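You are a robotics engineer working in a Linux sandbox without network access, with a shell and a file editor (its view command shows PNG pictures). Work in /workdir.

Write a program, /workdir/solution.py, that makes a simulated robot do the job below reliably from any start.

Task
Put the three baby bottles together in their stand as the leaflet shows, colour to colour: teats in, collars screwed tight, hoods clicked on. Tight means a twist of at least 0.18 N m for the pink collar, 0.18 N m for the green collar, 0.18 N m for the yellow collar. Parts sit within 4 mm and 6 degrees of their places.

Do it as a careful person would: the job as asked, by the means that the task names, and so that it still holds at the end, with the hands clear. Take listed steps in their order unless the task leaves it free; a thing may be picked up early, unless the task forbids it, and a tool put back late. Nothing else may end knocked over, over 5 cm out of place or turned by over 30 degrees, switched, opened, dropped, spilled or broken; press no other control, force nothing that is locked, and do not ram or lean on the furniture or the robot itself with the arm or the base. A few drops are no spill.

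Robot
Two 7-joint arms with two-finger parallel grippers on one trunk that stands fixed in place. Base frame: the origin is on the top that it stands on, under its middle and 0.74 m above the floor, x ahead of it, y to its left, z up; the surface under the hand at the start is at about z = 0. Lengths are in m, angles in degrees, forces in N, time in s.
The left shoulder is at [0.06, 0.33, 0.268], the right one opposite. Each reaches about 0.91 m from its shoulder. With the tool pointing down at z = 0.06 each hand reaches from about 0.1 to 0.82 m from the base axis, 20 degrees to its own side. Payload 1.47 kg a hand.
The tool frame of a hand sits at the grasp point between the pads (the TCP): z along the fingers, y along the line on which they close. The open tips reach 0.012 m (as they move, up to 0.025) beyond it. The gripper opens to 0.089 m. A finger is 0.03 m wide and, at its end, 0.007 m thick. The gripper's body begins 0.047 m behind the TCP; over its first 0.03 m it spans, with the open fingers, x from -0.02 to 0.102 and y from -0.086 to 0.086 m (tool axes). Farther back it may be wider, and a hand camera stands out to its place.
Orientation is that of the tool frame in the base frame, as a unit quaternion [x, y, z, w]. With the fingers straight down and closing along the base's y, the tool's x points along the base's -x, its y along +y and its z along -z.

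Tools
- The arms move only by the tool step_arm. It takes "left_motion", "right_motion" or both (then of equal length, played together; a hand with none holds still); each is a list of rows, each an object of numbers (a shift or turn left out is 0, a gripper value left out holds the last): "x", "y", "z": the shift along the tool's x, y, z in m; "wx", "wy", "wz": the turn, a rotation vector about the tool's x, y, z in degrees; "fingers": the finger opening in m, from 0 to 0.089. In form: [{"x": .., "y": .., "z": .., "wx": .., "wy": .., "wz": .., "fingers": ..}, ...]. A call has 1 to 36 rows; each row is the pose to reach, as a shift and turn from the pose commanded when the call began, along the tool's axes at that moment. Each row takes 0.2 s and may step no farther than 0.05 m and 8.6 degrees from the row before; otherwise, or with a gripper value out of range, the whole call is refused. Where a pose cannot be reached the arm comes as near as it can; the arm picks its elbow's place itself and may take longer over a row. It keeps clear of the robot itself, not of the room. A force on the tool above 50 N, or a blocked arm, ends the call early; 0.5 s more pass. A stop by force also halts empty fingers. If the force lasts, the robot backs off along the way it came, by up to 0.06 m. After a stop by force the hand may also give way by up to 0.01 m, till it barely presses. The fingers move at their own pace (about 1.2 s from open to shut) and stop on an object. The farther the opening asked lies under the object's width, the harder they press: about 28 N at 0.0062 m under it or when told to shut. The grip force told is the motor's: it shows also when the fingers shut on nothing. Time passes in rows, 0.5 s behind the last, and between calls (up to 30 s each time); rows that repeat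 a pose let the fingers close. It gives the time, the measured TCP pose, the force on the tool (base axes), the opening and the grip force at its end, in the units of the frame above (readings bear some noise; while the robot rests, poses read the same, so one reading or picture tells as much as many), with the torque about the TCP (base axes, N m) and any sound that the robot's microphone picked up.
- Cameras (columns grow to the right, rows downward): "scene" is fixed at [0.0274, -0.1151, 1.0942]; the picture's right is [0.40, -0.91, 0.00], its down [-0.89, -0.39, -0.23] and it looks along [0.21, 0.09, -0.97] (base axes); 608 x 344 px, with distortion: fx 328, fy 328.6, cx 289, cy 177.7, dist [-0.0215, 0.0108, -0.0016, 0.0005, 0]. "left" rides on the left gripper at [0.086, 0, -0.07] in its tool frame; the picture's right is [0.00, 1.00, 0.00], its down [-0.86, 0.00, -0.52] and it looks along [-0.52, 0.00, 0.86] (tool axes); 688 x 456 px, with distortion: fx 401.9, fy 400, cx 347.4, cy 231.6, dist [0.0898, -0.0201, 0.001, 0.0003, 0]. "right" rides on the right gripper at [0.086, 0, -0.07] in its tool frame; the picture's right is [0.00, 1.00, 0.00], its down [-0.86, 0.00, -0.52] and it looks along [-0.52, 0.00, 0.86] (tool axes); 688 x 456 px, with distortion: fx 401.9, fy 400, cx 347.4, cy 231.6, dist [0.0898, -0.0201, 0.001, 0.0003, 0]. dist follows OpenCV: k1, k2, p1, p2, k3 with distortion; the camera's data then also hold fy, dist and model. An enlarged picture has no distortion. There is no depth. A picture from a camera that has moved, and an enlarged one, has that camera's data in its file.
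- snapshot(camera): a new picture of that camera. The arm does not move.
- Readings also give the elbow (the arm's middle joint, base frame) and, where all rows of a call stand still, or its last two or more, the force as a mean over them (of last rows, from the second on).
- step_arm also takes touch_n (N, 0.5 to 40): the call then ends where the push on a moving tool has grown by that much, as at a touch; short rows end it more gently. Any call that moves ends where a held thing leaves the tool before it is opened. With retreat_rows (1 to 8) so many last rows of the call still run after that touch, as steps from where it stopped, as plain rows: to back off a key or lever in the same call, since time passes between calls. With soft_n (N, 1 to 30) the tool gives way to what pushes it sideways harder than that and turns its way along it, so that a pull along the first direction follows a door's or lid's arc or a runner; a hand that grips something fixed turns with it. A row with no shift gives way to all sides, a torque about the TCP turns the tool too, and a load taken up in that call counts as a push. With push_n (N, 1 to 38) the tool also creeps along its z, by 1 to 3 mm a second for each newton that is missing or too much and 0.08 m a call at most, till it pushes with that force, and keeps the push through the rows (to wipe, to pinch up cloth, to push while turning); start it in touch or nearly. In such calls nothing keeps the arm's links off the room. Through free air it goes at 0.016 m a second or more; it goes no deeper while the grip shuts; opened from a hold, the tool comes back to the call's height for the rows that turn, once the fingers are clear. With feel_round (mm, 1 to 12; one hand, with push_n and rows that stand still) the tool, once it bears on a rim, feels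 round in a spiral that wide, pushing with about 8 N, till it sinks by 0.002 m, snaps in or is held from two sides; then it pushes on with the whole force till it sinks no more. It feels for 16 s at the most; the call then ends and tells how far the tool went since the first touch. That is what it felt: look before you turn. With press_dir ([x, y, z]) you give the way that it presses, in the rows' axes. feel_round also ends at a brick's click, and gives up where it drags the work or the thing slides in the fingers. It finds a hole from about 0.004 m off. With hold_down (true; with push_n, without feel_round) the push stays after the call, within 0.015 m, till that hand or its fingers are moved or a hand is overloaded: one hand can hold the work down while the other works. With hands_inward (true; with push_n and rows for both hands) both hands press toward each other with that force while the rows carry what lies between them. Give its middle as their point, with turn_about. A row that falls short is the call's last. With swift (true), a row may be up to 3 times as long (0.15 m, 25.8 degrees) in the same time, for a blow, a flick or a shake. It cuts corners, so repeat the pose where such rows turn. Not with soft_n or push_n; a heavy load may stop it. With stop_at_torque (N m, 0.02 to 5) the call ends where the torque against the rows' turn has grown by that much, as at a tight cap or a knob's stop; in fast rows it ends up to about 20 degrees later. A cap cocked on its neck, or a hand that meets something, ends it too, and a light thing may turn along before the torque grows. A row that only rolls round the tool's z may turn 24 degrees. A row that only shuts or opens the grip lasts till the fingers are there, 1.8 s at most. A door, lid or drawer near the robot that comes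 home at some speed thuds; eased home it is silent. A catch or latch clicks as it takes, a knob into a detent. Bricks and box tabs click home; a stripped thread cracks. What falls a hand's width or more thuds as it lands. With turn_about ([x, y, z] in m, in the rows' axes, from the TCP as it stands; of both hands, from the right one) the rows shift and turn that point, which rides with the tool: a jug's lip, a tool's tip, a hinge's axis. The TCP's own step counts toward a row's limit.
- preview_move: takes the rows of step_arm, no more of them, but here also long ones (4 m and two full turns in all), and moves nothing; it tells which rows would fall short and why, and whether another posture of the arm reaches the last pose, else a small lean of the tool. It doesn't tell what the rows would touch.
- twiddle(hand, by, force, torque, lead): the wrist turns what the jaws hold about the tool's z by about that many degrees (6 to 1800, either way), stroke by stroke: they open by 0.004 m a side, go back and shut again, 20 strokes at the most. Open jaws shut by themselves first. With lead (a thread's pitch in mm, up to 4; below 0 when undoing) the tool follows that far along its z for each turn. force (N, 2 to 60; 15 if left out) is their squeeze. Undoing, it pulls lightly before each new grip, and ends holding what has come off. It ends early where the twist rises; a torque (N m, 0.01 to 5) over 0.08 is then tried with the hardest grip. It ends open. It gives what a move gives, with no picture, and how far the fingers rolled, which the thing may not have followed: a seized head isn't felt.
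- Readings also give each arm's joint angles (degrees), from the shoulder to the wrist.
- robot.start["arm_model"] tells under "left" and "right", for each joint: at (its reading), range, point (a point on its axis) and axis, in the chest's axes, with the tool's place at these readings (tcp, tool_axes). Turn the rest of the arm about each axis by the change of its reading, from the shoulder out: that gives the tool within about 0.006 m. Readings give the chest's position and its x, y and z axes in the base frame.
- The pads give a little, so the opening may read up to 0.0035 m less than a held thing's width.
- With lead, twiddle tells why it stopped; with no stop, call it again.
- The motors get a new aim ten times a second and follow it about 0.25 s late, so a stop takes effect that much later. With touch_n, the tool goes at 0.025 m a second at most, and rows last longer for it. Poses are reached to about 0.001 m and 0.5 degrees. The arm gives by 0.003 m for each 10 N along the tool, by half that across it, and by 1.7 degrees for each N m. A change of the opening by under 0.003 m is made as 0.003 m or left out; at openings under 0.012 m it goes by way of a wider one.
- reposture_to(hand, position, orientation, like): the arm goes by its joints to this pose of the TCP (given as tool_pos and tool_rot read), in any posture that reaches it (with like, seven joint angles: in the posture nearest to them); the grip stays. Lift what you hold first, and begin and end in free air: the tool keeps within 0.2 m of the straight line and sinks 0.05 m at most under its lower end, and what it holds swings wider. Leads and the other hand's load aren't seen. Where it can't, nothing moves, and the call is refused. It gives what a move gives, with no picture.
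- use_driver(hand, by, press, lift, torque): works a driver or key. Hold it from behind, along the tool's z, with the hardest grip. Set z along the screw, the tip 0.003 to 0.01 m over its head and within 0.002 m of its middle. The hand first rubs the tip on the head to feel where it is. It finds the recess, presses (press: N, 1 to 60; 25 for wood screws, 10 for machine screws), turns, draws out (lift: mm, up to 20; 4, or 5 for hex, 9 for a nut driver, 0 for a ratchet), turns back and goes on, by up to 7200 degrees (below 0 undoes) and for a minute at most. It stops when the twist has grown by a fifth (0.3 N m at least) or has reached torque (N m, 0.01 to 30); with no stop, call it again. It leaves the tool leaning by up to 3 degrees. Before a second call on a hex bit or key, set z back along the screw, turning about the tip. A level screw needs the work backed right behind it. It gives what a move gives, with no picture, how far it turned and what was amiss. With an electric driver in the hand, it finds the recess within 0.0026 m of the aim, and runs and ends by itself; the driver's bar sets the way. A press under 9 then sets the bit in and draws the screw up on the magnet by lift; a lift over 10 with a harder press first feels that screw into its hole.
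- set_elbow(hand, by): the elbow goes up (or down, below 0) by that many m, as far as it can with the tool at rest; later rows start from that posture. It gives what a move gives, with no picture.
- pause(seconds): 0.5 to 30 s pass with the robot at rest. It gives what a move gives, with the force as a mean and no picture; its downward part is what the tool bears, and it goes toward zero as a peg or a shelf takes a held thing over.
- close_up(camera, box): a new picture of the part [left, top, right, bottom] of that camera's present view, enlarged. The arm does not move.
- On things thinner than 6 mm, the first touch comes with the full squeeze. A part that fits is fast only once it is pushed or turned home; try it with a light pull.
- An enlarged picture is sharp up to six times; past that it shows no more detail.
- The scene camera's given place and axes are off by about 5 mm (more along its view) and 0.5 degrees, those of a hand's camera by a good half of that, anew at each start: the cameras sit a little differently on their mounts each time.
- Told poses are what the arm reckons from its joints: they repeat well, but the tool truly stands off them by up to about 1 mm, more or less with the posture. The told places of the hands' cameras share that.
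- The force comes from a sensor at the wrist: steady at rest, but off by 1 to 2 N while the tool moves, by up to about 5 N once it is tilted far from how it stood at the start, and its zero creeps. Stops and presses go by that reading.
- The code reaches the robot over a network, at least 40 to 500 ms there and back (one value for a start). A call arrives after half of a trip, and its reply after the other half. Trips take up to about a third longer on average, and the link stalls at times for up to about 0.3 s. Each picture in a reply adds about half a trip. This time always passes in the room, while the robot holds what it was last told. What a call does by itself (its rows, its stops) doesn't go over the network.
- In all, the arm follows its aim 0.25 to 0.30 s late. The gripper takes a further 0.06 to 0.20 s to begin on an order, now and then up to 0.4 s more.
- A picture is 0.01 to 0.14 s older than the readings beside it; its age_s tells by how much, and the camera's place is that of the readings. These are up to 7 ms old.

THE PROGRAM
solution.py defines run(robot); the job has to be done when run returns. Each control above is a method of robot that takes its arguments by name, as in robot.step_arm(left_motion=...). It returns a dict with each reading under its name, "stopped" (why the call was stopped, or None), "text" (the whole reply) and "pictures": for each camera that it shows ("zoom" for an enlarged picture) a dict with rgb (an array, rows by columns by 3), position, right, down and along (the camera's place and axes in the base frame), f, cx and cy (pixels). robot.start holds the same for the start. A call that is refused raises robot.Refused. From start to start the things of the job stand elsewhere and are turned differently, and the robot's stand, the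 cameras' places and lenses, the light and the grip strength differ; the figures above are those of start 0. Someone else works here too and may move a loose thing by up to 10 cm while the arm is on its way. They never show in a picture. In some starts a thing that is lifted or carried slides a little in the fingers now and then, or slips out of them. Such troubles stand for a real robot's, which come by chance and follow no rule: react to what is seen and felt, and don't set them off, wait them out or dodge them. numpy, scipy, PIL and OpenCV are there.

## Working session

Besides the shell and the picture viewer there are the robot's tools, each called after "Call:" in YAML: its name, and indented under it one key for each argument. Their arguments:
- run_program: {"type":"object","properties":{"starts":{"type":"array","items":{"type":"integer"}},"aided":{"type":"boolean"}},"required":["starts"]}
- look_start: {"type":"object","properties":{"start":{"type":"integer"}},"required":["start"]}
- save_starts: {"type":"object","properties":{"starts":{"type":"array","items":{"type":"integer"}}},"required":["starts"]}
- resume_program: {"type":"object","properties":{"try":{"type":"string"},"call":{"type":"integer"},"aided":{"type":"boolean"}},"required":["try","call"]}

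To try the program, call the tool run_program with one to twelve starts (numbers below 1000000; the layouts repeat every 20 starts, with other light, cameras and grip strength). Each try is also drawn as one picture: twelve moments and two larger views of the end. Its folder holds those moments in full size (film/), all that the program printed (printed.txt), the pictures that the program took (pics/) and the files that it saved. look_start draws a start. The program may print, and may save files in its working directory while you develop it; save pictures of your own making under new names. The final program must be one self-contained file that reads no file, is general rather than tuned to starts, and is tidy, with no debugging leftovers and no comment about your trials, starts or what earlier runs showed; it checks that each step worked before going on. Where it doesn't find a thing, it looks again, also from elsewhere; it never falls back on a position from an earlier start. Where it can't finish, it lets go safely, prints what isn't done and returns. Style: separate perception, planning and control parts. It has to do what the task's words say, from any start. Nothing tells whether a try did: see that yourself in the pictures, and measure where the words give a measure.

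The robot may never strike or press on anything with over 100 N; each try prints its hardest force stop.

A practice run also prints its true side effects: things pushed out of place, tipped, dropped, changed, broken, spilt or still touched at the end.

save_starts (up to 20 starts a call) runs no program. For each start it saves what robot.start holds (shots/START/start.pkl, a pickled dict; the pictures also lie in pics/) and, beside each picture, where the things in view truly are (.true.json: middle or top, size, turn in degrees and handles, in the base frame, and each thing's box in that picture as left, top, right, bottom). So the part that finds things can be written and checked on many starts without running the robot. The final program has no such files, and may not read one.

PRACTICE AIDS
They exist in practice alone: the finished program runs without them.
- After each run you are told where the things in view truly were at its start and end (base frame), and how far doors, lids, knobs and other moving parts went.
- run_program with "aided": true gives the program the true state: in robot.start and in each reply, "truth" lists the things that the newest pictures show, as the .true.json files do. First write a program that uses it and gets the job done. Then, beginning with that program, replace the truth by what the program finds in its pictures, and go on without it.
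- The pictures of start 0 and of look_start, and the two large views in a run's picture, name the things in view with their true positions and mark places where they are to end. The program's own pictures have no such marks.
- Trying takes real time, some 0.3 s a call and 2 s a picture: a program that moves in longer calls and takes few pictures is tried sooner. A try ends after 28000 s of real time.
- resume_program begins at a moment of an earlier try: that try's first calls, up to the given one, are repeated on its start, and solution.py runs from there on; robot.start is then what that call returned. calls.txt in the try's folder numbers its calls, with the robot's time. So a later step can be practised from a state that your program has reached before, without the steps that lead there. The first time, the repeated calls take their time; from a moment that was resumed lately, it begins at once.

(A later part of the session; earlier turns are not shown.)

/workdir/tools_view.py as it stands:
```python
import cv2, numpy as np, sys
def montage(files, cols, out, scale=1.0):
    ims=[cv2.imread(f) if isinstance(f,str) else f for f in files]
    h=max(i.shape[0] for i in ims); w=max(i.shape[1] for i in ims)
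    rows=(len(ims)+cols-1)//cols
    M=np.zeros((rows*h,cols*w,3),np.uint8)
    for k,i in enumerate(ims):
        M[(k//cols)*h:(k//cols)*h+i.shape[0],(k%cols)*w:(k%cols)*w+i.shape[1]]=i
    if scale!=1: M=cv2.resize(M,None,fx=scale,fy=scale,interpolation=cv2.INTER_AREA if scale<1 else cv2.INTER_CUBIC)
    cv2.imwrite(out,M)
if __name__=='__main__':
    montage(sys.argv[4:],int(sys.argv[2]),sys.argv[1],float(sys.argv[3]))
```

View /workdir/tmp/a.png

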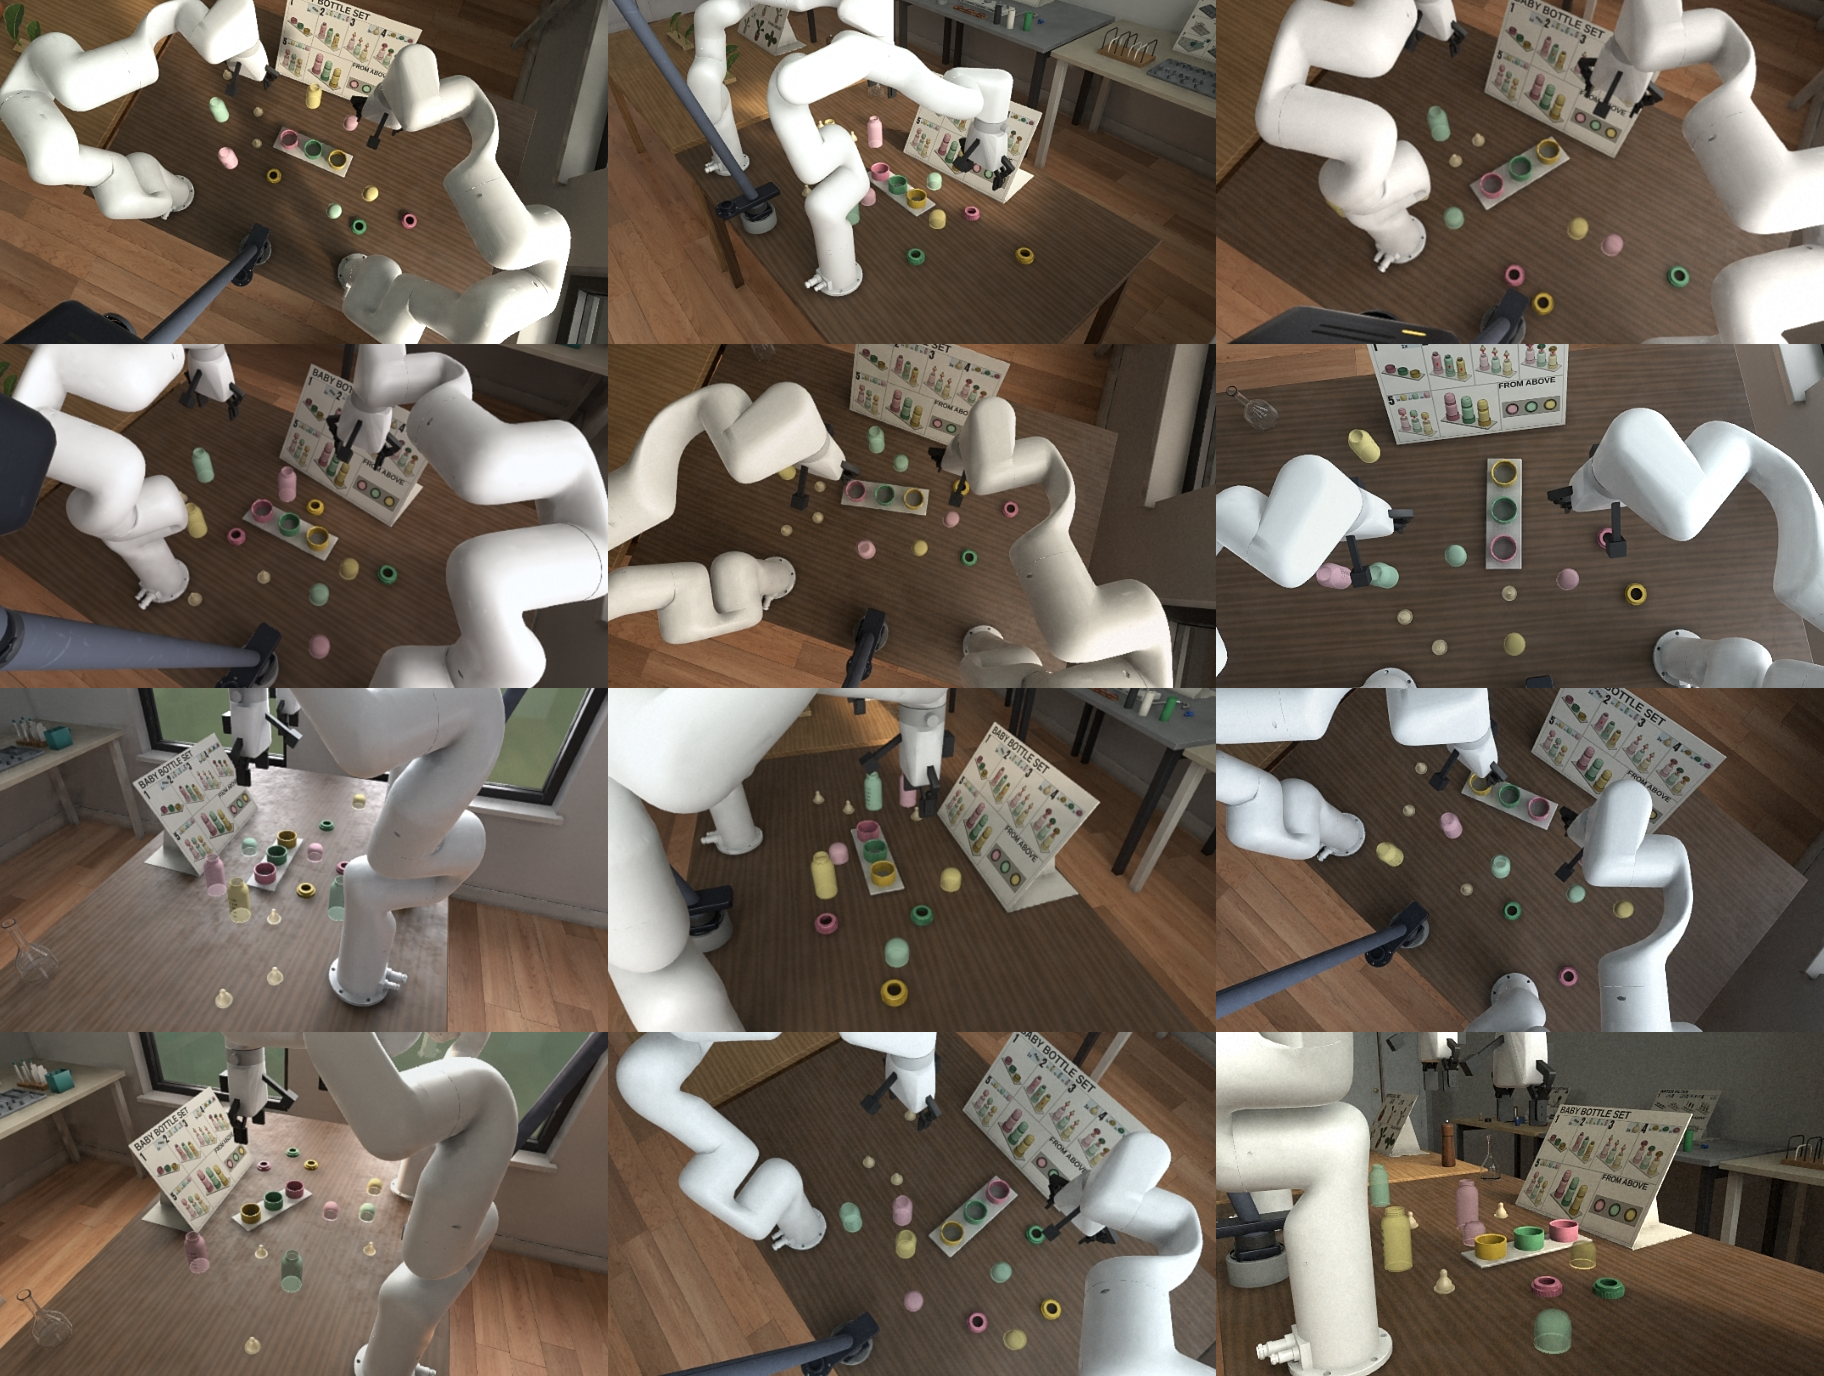

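View /workdir/tmp/b.png

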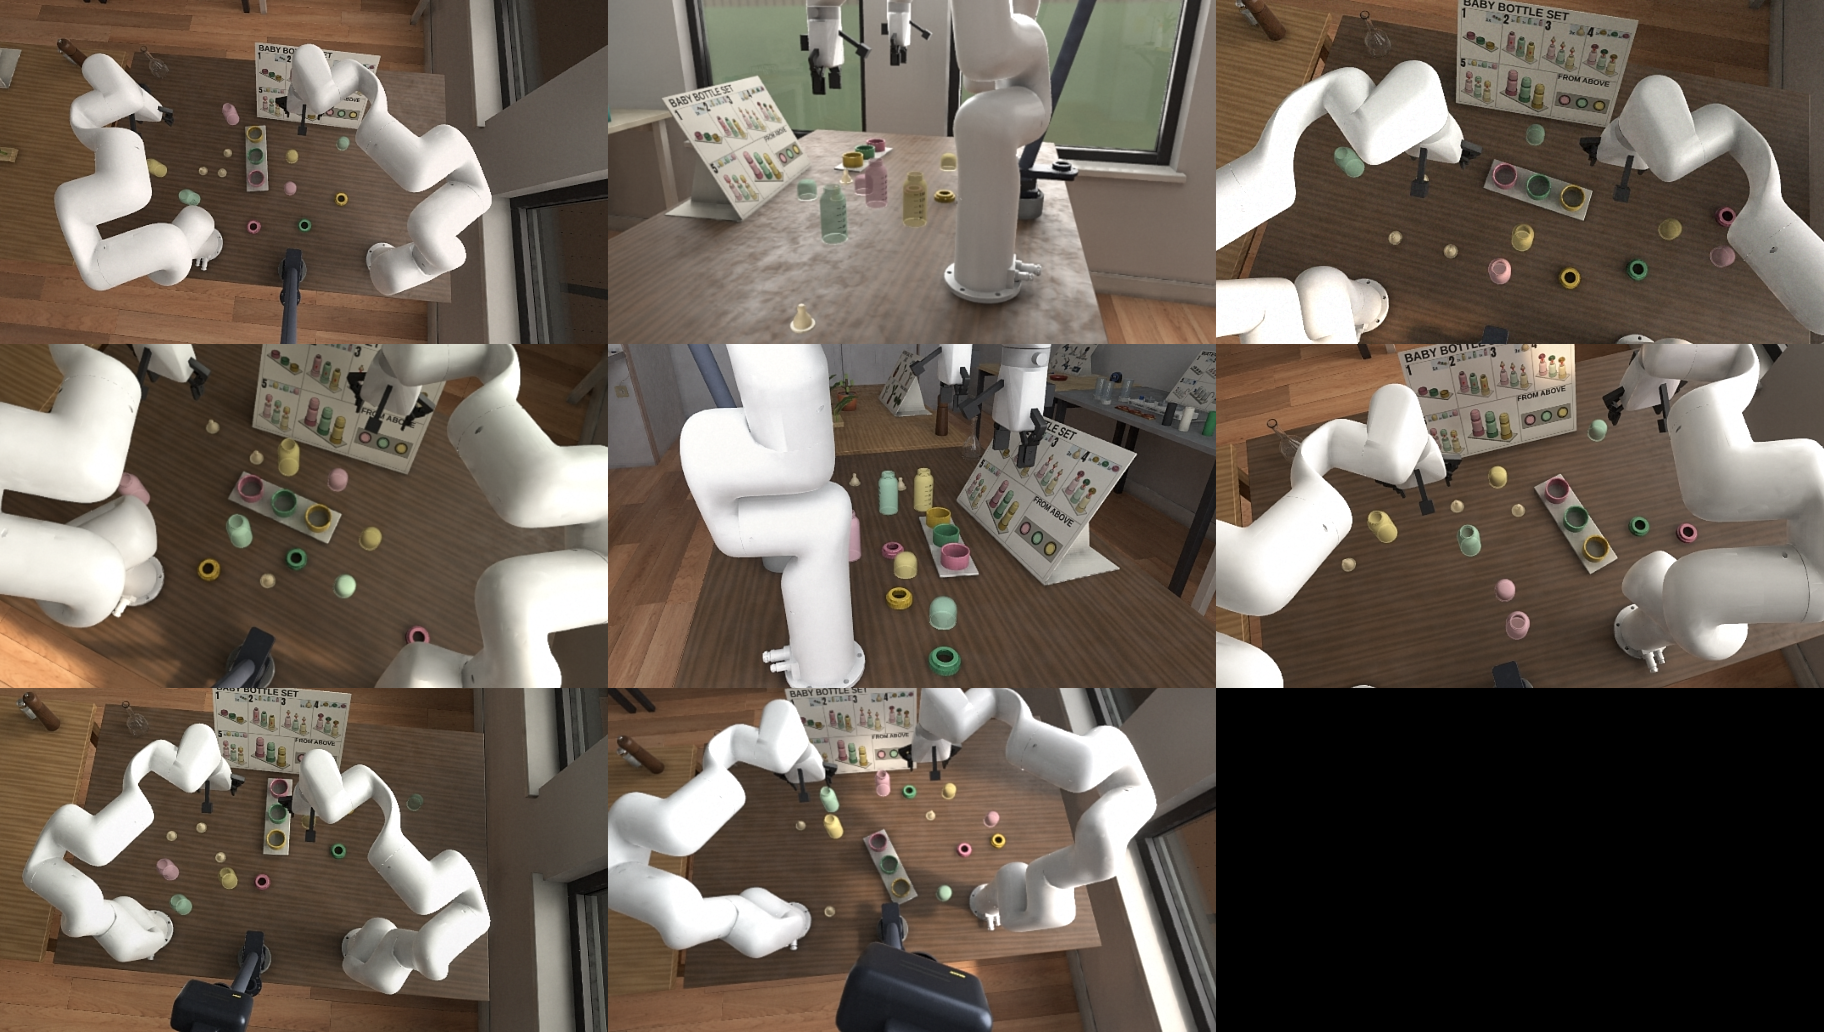

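```bash
cd /workdir; python3 - <<'E'
import json,pickle,numpy as np
import cv2
M=np.full((4*330,5*400,3),255,np.uint8)
for i in range(20):
    s=pickle.load(open(f'shots/{i}/start.pkl','rb'))
    T={}
    for c in ['scene','left','right']:
        for a in json.load(open(f'/workdir/shots/{i}/pics/000_{c}.true.json'))['things']:
            T[(a['name'],tuple(a['centre']))]=a
    l=s['pictures']['left']; r=s['pictures']['right']
    print(i,len(T),s['left_tool_pos'],s['right_tool_pos'],s['chest position'],s['chest axes'][0], l['rgb'].shape,l['f'],r['f'],np.round(l['position']-s['left_tool_pos'],3),l['along'],s['arm_model']['left']['point'][0],s['arm_model']['right']['point'][0])
    ox,oy=(i%5)*400,(i//5)*330
    def P(x,y): return (int(ox+200-y*260),int(oy+300-x*300*260/300))
    cv2.rectangle(M,(ox,oy),(ox+399,oy+329),(0,0,0))
    cv2.putText(M,str(i),(ox+5,oy+20),0,0.7,(0,0,0))
    for y in (.33,-.33): cv2.circle(M,P(.06,y),int(.063*260),(100,100,100),2)
    cv2.circle(M,P(0,0),int(.04*260),(100,100,100),2)
    for a in T.values():
        n=a['name']; col=(180,100,255) if 'pink' in n else (80,180,60) if 'green' in n else (0,190,220) if 'yellow' in n else (90,90,90)
        x,y,_=a['centre']
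        if a['size'][0]>.1:
            t=np.radians(a['yaw']); u=np.array([np.cos(t),np.sin(t)])*a['size'][0]/2; v=np.array([-np.sin(t),np.cos(t)])*a['size'][1]/2
            cv2.polylines(M,[np.array([P(*(np.array([x,y])+p*u+q*v)) for p,q in((1,1),(1,-1),(-1,-1),(-1,1))])],True,col)
        else:
            cv2.circle(M,P(x,y),int(a['size'][0]/2*260),col,-1 if 'bottle' in n else 1)
            cv2.putText(M,n.split()[-1][0],P(x-.012,y+.012),0,.35,(0,0,0))
cv2.imwrite('tmp/lay.png',M)
E
```

```text
0 14 [0.427, 0.1787, 0.2742] [0.423, -0.1874, 0.3051] [0.0001, 0.0, 0.268] [1.0, -0.0002, 0.0] (456, 688, 3) 401.9 401.9 [-0.086  0.     0.07 ] [ 5.174e-01 -5.000e-04 -8.558e-01] [0.06, 0.33, 0.0] [0.06, -0.33, 0.0]
1 14 [0.4624, -0.0288, 0.3039] [0.4266, -0.4783, 0.2461] [-0.0001, 0.0002, 0.2681] [1.0, -0.0002, 0.0] (456, 688, 3) 401.9 401.9 [-0.086  0.     0.069] [ 0.5186  0.0011 -0.855 ] [0.06, 0.33, 0.0] [0.06, -0.33, 0.0]
2 13 [0.4613, 0.4399, 0.2589] [0.4628, 0.0104, 0.3279] [0.0, -0.0001, 0.268] [1.0, -0.0002, 0.0] (456, 688, 3) 401.9 401.9 [-0.086  0.     0.07 ] [ 0.5162 -0.0018 -0.8565] [0.06, 0.33, 0.0] [0.06, -0.33, 0.0]
3 14 [0.4308, 0.3782, 0.283] [0.4627, 0.0073, 0.2833] [0.0, -0.0002, 0.2681] [1.0, -0.0002, 0.0] (456, 688, 3) 401.9 401.9 [-0.086 -0.     0.07 ] [ 0.5155 -0.002  -0.857 ] [0.06, 0.33, 0.0] [0.06, -0.33, 0.0]
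4 14 [0.341, 0.1928, 0.351] [0.4539, -0.0901, 0.279] [0.0001, 0.0001, 0.2681] [1.0, -0.0002, 0.0] (456, 688, 3) 401.9 401.9 [-0.087  0.     0.07 ] [ 0.5183  0.0011 -0.8552] [0.06, 0.33, 0.0] [0.06, -0.33, 0.0]
5 13 [0.3815, 0.2622, 0.2956] [0.3726, -0.1209, 0.3353] [-0.0001, -0.0, 0.2679] [1.0, -0.0002, 0.0] (456, 688, 3) 401.9 401.9 [-0.086  0.     0.07 ] [ 5.176e-01  8.000e-04 -8.556e-01] [0.06, 0.33, 0.0] [0.06, -0.33, 0.0]
6 14 [0.3714, 0.1243, 0.3348] [0.4271, -0.2674, 0.3149] [-0.0002, -0.0002, 0.2679] [1.0, -0.0002, 0.0] (456, 688, 3) 401.9 401.9 [-0.086 -0.     0.07 ] [ 0.5177 -0.0012 -0.8556] [0.06, 0.33, 0.0] [0.06, -0.33, 0.0]
7 14 [0.44, 0.4695, 0.2925] [0.4622, -0.0276, 0.2824] [0.0001, 0.0, 0.2681] [1.0, -0.0002, 0.0] (456, 688, 3) 401.9 401.9 [-0.086  0.     0.07 ] [ 5.159e-01  4.000e-04 -8.566e-01] [0.06, 0.33, 0.0] [0.06, -0.33, 0.0]
8 14 [0.3833, 0.0805, 0.3196] [0.4138, -0.2066, 0.3107] [-0.0001, -0.0, 0.2679] [1.0, -0.0002, 0.0] (456, 688, 3) 401.9 401.9 [-0.086 -0.     0.07 ] [ 0.5157  0.0013 -0.8568] [0.06, 0.33, 0.0] [0.06, -0.33, 0.0]
9 13 [0.4594, 0.0545, 0.3454] [0.3629, -0.2866, 0.3502] [0.0, 0.0, 0.2681] [1.0, -0.0002, 0.0] (456, 688, 3) 401.9 401.9 [-0.086  0.     0.07 ] [ 5.169e-01 -3.000e-04 -8.561e-01] [0.06, 0.33, 0.0] [0.06, -0.33, 0.0]
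10 14 [0.3743, 0.272, 0.345] [0.5109, -0.0957, 0.2555] [-0.0, -0.0, 0.268] [1.0, -0.0002, 0.0] (456, 688, 3) 401.9 401.9 [-0.086 -0.     0.07 ] [ 0.5185 -0.001  -0.8551] [0.06, 0.33, 0.0] [0.06, -0.33, 0.0]
11 13 [0.3883, 0.0549, 0.3231] [0.4118, -0.2115, 0.2742] [-0.0001, -0.0001, 0.2679] [1.0, -0.0002, 0.0] (456, 688, 3) 401.9 401.9 [-0.087  0.     0.069] [ 0.5183 -0.0032 -0.8552] [0.06, 0.33, 0.0] [0.06, -0.33, 0.0]
12 15 [0.4319, 0.4733, 0.2638] [0.4918, 0.0077, 0.2661] [0.0001, 0.0002, 0.2682] [1.0, 0.0, 0.0] (456, 688, 3) 401.9 401.9 [-0.086  0.     0.07 ] [ 0.5169 -0.0012 -0.856 ] [0.06, 0.33, 0.0] [0.06, -0.33, 0.0]
13 13 [0.4629, -0.0108, 0.2671] [0.4104, -0.4979, 0.2906] [0.0001, -0.0001, 0.2681] [1.0, 0.0, 0.0] (456, 688, 3) 401.9 401.9 [-0.086 -0.     0.07 ] [ 5.178e-01 -1.000e-04 -8.555e-01] [0.06, 0.33, 0.0] [0.06, -0.33, 0.0]
14 14 [0.3551, 0.1646, 0.3358] [0.4282, -0.1764, 0.2887] [0.0, 0.0, 0.268] [1.0, -0.0002, 0.0] (456, 688, 3) 401.9 401.9 [-0.086  0.     0.07 ] [ 5.157e-01 -5.000e-04 -8.567e-01] [0.06, 0.33, 0.0] [0.06, -0.33, 0.0]
15 14 [0.4055, 0.3471, 0.2974] [0.5454, -0.0374, 0.2539] [0.0001, -0.0, 0.268] [1.0, 0.0, 0.0] (456, 688, 3) 401.9 401.9 [-0.086 -0.     0.07 ] [ 5.158e-01 -1.000e-04 -8.567e-01] [0.06, 0.33, 0.0] [0.06, -0.33, 0.0]
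16 12 [0.4334, 0.1617, 0.2914] [0.4351, -0.1573, 0.27] [0.0, -0.0001, 0.2678] [1.0, -0.0002, 0.0] (456, 688, 3) 401.9 401.9 [-0.087  0.     0.069] [ 5.183e-01  3.000e-04 -8.552e-01] [0.06, 0.33, 0.0] [0.06, -0.33, 0.0]
17 13 [0.4588, 0.0624, 0.2214] [0.4649, -0.3954, 0.2903] [0.0001, 0.0002, 0.268] [1.0, 0.0, 0.0] (456, 688, 3) 401.9 401.9 [-0.086  0.     0.07 ] [ 0.517 -0.    -0.856] [0.06, 0.33, 0.0] [0.06, -0.33, 0.0]
18 14 [0.4423, 0.1367, 0.2757] [0.3686, -0.1323, 0.3372] [-0.0, -0.0001, 0.268] [1.0, -0.0002, 0.0] (456, 688, 3) 401.9 401.9 [-0.086 -0.     0.07 ] [ 0.5187 -0.0009 -0.8549] [0.06, 0.33, 0.0] [0.06, -0.33, 0.0]
19 14 [0.4205, 0.1933, 0.2497] [0.4389, -0.147, 0.2681] [-0.0, -0.0001, 0.268] [1.0, -0.0002, 0.0] (456, 688, 3) 401.9 401.9 [-0.086  0.     0.069] [ 5.173e-01 -2.000e-04 -8.559e-01] [0.06, 0.33, 0.0] [0.06, -0.33, 0.0]
```

View /workdir/tmp/lay.png

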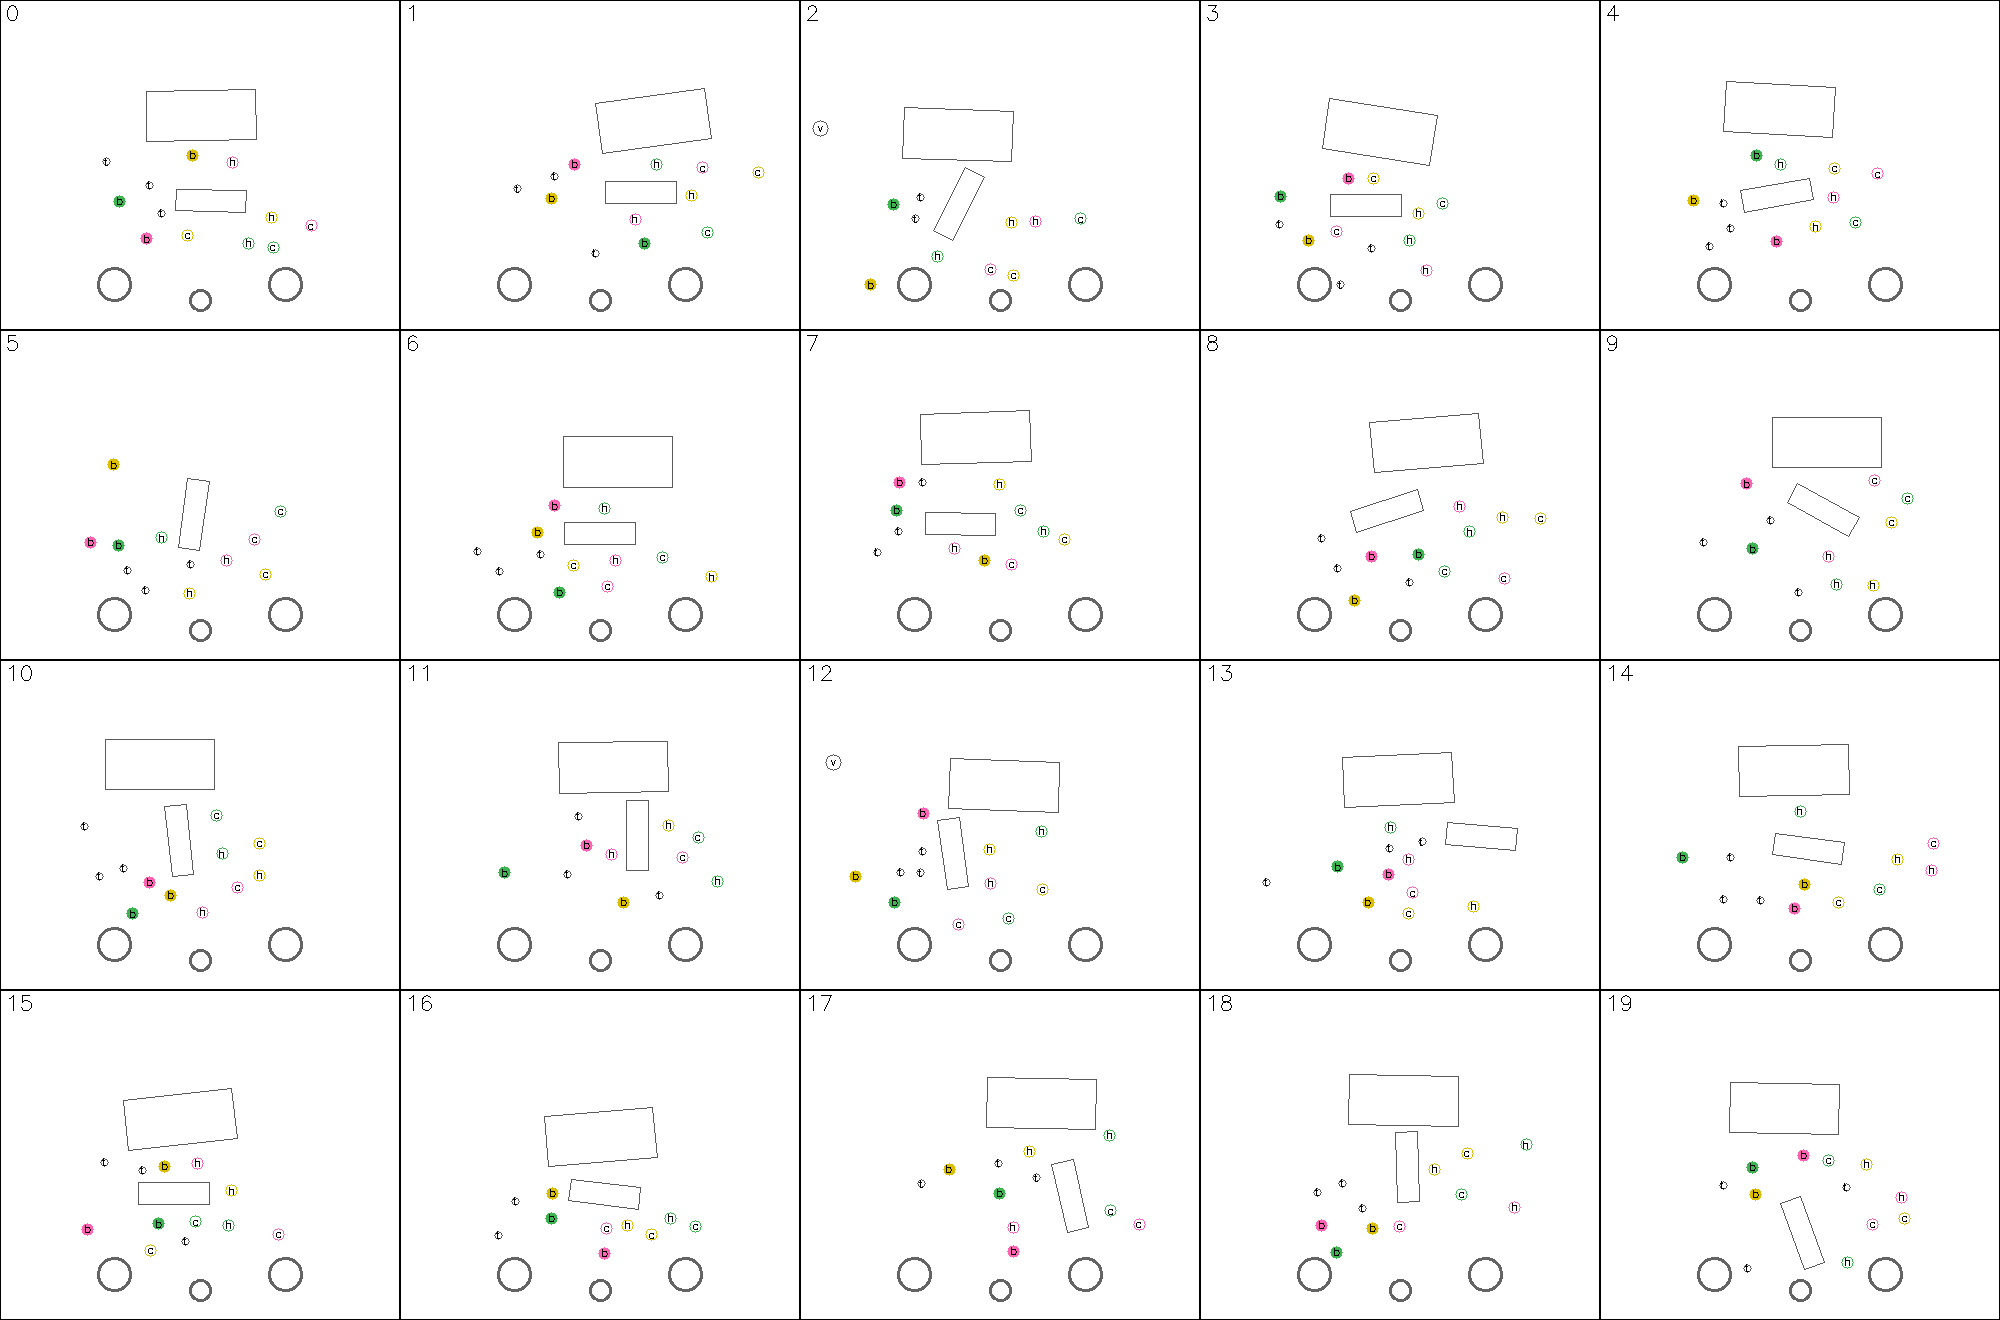

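```bash
cd /workdir; cat > solution.py <<'E'
import numpy as np, os, sys, pickle
from scipy.spatial.transform import Rotation as Rot
def pose(r,h): return np.array(r[h+'_tool_pos']), Rot.from_quat(r[h+'_tool_rot'])
def down(yaw, tilt=0): return Rot.from_euler('z',yaw,degrees=True)*Rot.from_euler('y',-tilt,degrees=True)*Rot.from_quat([0,1,0,0])
S={}
def move(robot,h,p,R,f=None,**kw):
    p0,R0=pose(S['r'],h)
    d=R0.inv().apply(np.array(p)-p0); w=(R0.inv()*R).as_rotvec(degrees=True)
    n=int(max(1,np.ceil(np.linalg.norm(d)/.04),np.ceil(np.linalg.norm(w)/8)))
    rows=[dict(zip(['x','y','z','wx','wy','wz'],map(float,np.r_[d,w]*k/n))) for k in range(1,n+1)]
    if f is not None:
        for r in rows: r['fingers']=f
    S['r']=robot.step_arm(**{h+'_motion':rows},**kw)
    print('MOVE',h,np.round(p,4),S['r']['text'],list(S['r']['pictures']))
    return S['r']
def run(robot):
    print(os.getcwd(), os.listdir('.'), [m for m in dir(robot) if not m.startswith('_')])
    S['r']=robot.start
    move(robot,'right',[.35,-.35,.3],down(0))
    move(robot,'left',[.42,0.0,.30],down(0,35))
    r=robot.snapshot(camera='left'); print(r['text'], list(r.keys()))
    for box in ([100,40,344,200],[344,40,600,200],[100,180,344,340],[344,180,600,340]):
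        r=robot.close_up(camera='left',box=box); print(r['text'],{k:v for k,v in r['pictures']['zoom'].items() if k!='rgb'},r['pictures']['zoom']['rgb'].shape)
    print(robot.preview_move(left_motion=[dict(x=.5)])['text'])
    print(robot.preview_move(left_motion=[dict(x=.05)]))
E
```

```text
(no output)
```

Call:
run_program:
  starts: [0]
  aided: true

```text
start 0: the program ran to its end; ended at 6 s after 9 calls; force stops 0; side effects: none; picture: runs/002_start0/film.png
truly, at the start (base frame, m): bottle stand middle [0.382, -0.042, 0.02], turned -91.0 degrees; pink baby bottle middle [0.235, 0.206, 0.056], turned -88.0 degrees; teat middle [0.531, 0.361, 0.019], turned 77.0 degrees; green baby bottle middle [0.379, 0.311, 0.056], turned -175.0 degrees; teat middle [0.442, 0.194, 0.019], turned -152.0 degrees; yellow baby bottle middle [0.556, 0.029, 0.056], turned 120.0 degrees; teat middle [0.332, 0.149, 0.019], turned 33.0 degrees; pink collar middle [0.285, -0.427, 0.009], turned -132.0 degrees; pink hood middle [0.53, -0.126, 0.023], turned 146.0 degrees; green collar middle [0.201, -0.281, 0.009], turned -172.0 degrees; green hood middle [0.216, -0.186, 0.023], turned -163.0 degrees; yellow collar middle [0.248, 0.047, 0.009], turned 124.0 degrees; yellow hood middle [0.318, -0.275, 0.023], turned 10.0 degrees; leaflet middle [0.711, -0.004, 0.133], turned -89.0 degrees
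truly, at the end (base frame, m): bottle stand middle [0.382, -0.042, 0.02], turned -91.0 degrees; pink baby bottle middle [0.235, 0.206, 0.056], turned -88.0 degrees; green baby bottle middle [0.379, 0.311, 0.056], turned -175.0 degrees; yellow baby bottle middle [0.556, 0.029, 0.056], turned 120.0 degrees; teat middle [0.332, 0.149, 0.019], turned 33.0 degrees; pink collar middle [0.285, -0.427, 0.009], turned -132.0 degrees; pink hood middle [0.53, -0.126, 0.023], turned 146.0 degrees; green collar middle [0.201, -0.281, 0.009], turned -172.0 degrees; green hood middle [0.216, -0.186, 0.023], turned -163.0 degrees; yellow collar middle [0.248, 0.047, 0.009], turned 124.0 degrees; yellow hood middle [0.318, -0.275, 0.023], turned 10.0 degrees; leaflet middle [0.711, -0.004, 0.133], turned -89.0 degrees
085e-01, -2.000e-04,  3.082e-01]), 'right': array([2.0e-04, 1.0e+00, 1.5e-03]), 'down': array([ 0.4066, -0.0015,  0.9136]), 'along': array([ 9.136e-01,  5.000e-04, -4.066e-01]), 'f': 1114.0, 'cx': 9.3, 'cy': 147.9, 'age_s': 0.119} (452, 688, 3)
left hand would fall short: row 1 (row 1: the arm would meet the robot's body; short by 0.174 m and 0.0 degrees; no clear posture reaches the last pose from here)
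{'stopped': None, 'text': 'every row is in reach', 'every row is in reach': '', 'truth': [{'name': 'bottle stand', 'centre': [0.382, -0.042, 0.02], 'size': [0.27, 0.084, 0.04], 'yaw': -91.0, 'tilt': 0, 'foot_top_z': [0.0, 0.04]}, {'name': 'pink baby bottle', 'centre': [0.235, 0.206, 0.056], 'size': [0.052, 0.052, 0.112], 'yaw': -88.0, 'tilt': 0, 'foot_top_z': [0.0, 0.112]}, {'name': 'teat', 'centre': [0.531, 0.361, 0.019], 'size': [0.034, 0.034, 0.038], 'yaw': 77.0, 'tilt': 0, 'foot_top_z': [0.0, 0.038]}, {'name': 'green baby bottle', 'centre': [0.379, 0.311, 0.056], 'size': [0.052, 0.052, 0.112], 'yaw': -175.0, 'tilt': 0, 'foot_top_z': [0.0, 0.112]}, {'name': 'teat', 'centre': [0.442, 0.194, 0.019], 'size': [0.034, 0.034, 0.038], 'yaw': -152.0, 'tilt': 0, 'foot_top_z': [0.0, 0.038]}, {'name': 'yellow baby bottle', 'centre': [0.556, 0.029, 0.056], 'size': [0.052, 0.052, 0.112], 'yaw': 120.0, 'tilt': 0, 'foot_top_z': [0.0, 0.112]}, {'name': 'teat', 'centre': [0.332, 0.149, 0.019], 'size': [0.034, 0.034, 0.038], 'yaw': 33.0, 'tilt': 0, 'foot_top_z': [0.0, 0.038]}, {'name': 'pink collar', 'centre': [0.285, -0.427, 0.009], 'size': [0.049, 0.049, 0.017], 'yaw': -132.0, 'tilt': 0, 'foot_top_z': [0.0, 0.017]}, {'name': 'pink hood', 'centre': [0.53, -0.126, 0.023], 'size': [0.048, 0.048, 0.045], 'yaw': 146.0, 'tilt': 0, 'foot_top_z': [0.0, 0.045]}, {'name': 'green collar', 'centre': [0.201, -0.281, 0.009], 'size': [0.049, 0.049, 0.017], 'yaw': -172.0, 'tilt': 0, 'foot_top_z': [0.0, 0.017]}, {'name': 'green hood', 'centre': [0.216, -0.186, 0.023], 'size': [0.048, 0.048, 0.045], 'yaw': -163.0, 'tilt': 0, 'foot_top_z': [0.0, 0.045]}, {'name': 'yellow collar', 'centre': [0.248, 0.047, 0.009], 'size': [0.049, 0.049, 0.017], 'yaw': 124.0, 'tilt': 0, 'foot_top_z': [0.0, 0.017]}, {'name':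 'yellow hood', 'centre': [0.318, -0.275, 0.023], 'size': [0.048, 0.048, 0.045], 'yaw': 10.0, 'tilt': 0, 'foot_top_z': [0.0, 0.045]}, {'name': 'leaflet', 'centre': [0.711, -0.004, 0.133], 'size': [0.42, 0.193, 0.265], 'yaw': -89.0, 'tilt': 0, 'foot_top_z': [0.0, 0.265]}], 'pictures': {}}
```

```bash
cd /workdir; ls -R runs/002_start0; cut -c1-400 runs/002_start0/printed.txt | head -80; cat runs/002_start0/calls.txt | cut -c1-300
```

```text
runs/002_start0:
calls.txt
film
film.png
pics
printed.txt
solution.py

runs/002_start0/film:
00_0s.png
01_0s.png
02_0s.png
03_5s.png
04_5s.png
05_5s.png
06_5s.png
07_5s.png
08_5s.png
09_6s.png
10_6s.png
11_6s.png

runs/002_start0/pics:
000_left.json
000_left.png
000_right.json
000_right.png
000_scene.json
000_scene.png
003_left.json
003_left.png
004_zoom.json
004_zoom.png
005_zoom.json
005_zoom.png
006_zoom.json
006_zoom.png
007_zoom.json
007_zoom.png
/workdir/runs/002_start0 ['.link', 'solution.py', 'printed.txt', 'pics'] ['Refused', 'start']
MOVE right [ 0.35 -0.35  0.3 ] time: 1.7
left_tool_pos: [0.427, 0.1787, 0.2741]
left_tool_rot: [0.0, 1.0, 0.0, 0.0]
left_contact_force: [-0.1, 0.1, 0.0]
left_ft_torque: [-0.02, -0.02, 0.0]
left_opening: 0.0888
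left_finger_force: 0.1
left_joint angles: [38.9, -16.0, -14.7, 125.3, -4.3, 70.3, -153.9]
left_elbow: [0.043, 0.3608, 0.5641]
right_tool_pos: [0.3496, -0.3499, 0.2993]
right_tool_rot: [0.001, 1.0, 0.0, 0.001]
right_contact_force: [0.4, 0.0, 0.1]
right_ft_torque: [0.0, 0.07, -0.01]
right_opening: 0.0888
right_finger_force: 0.0
right_joint angles: [61.5, -57.6, -41.0, 135.3, -33.8, 93.8, -146.0]
right_elbow: [-0.018, -0.5451, 0.4582]
right joints allow a turn about the tool's z of: [360.0, -80.0]
chest position: [0.0001, 0.0, 0.268]
chest axes: [[1.0, -0.0001, 0.0], [0.0001, 1.0, 0.0], [0.0, 0.0, 1.0]] []
MOVE left [0.42 0.   0.3 ] time: 3.5
left_tool_pos: [0.42, -0.0, 0.3012]
left_tool_rot: [0.0, 0.954, 0.002, 0.3]
left_contact_force: [-0.1, -0.3, 0.2]
left_ft_torque: [0.0, 0.03, 0.02]
left_opening: 0.0888
left_finger_force: 0.0
left_joint angles: [40.0, -13.6, 11.1, 128.5, -33.9, 47.0, -109.0]
left_elbow: [0.039, 0.334, 0.5651]
right_tool_pos: [0.3501, -0.3494, 0.2996]
right_tool_rot: [0.001, 1.0, -0.002, -0.001]
right_contact_force: [0.2, 0.3, -0.1]
right_ft_torque: [-0.04, 0.03, -0.01]
right_opening: 0.0888
right_finger_force: 0.0
right_joint angles: [61.7, -57.3, -41.0, 135.1, -33.7, 93.9, -145.9]
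right_elbow: [-0.0162, -0.5451, 0.46]
left joints allow a turn about the tool's z of: [70.0, -340.0]
chest position: [0.0001, 0.0, 0.268]
chest axes: [[1.0, 0.0, 0.0], [0.0, 1.0, 0.0], [0.0, 0.0, 1.0]] []
taken ['stopped', 'text', 'taken', 'truth', 'pictures']
2.86 times; it has an f, cx and cy of its own {'position': array([ 3.085e-01, -3.000e-04,  3.081e-01]), 'right': array([2.0e-04, 1.0e+00, 1.4e-03]), 'down': array([ 0.4065, -0.0014,  0.9136]), 'along': array([ 9.136e-01,  4.000e-04, -4.065e-01]), 'f': 1149.2, 'cx': 692.4, 'cy': 540.8, 'age_s': 0.122} (452, 688, 3)
2.77 times; it has an f, cx and cy of its own {'position': array([ 3.085e-01, -2.000e-04,  3.081e-01]), 'right': array([1.0e-04, 1.0e+00, 1.5e-03]), 'down': array([ 0.4066, -0.0014,  0.9136]), 'along': array([ 9.136e-01,  5.000e-04, -4.066e-01]), 'f': 1113.6, 'cx': 9.3, 'cy': 531.0, 'age_s': 0.099} (452, 688, 3)
2.83 times; it has an f, cx and cy of its own {'position': array([ 3.085e-01, -2.000e-04,  3.082e-01]), 'right': array([2.0e-04, 1.0e+00, 1.5e-03]), 'down': array([ 0.4065, -0.0015,  0.9136]), 'along': array([ 9.136e-01,  5.000e-04, -4.065e-01]), 'f': 1136.5, 'cx': 688.5, 'cy': 146.3, 'age_s': 0.109} (452, 688, 3)
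2.77 times; it has an f, cx and cy of its own {'position': array([ 3.085e-01, -2.000e-04,  3.082e-01]), 'right': array([2.0e-04, 1.0e+00, 1.5e-03]), 'down': array([ 0.4066, -0.0015,  0.9136]), 'along': array([ 9.136e-01,  5.000e-04, -4.066e-01]), 'f': 1114.0, 'cx': 9.3, 'cy': 147.9, 'age_s': 0.119} (452, 688, 3)
left hand would fall short: row 1 (row 1: the arm would meet the robot's body; short by 0.174 m and 0.0 degrees; no clear posture reaches the last pose from here)
{'stopped': None, 'text': 'every row is in reach', 'every row is in reach': '', 'truth': [{'name': 'bottle stand', 'centre': [0.382, -0.042, 0.02], 'size': [0.27, 0.084, 0.04], 'yaw': -91.0, 'tilt': 0, 'foot_top_z': [0.0, 0.04]}, {'name': 'pink baby bottle', 'centre': [0.235, 0.206, 0.056], 'size': [0.052, 0.052, 0.112], 'yaw': -88.0, 'tilt': 0, 'foot_top_z': [0.0, 0.112]}, {'name': 'teat', 'centr
1 1.7 s step_arm
2 3.5 s step_arm
3 3.7 s snapshot
4 4.1 s close_up
5 4.5 s close_up
6 5.0 s close_up
7 5.4 s close_up
8 5.8 s preview_move
9 6.0 s preview_move
```

```bash
cd /workdir; python3 tools_view.py tmp/a.png 2 1 runs/002_start0/pics/00[4-7]_zoom.png runs/002_start0/pics/003_left.png
```

```text
(no output)
```

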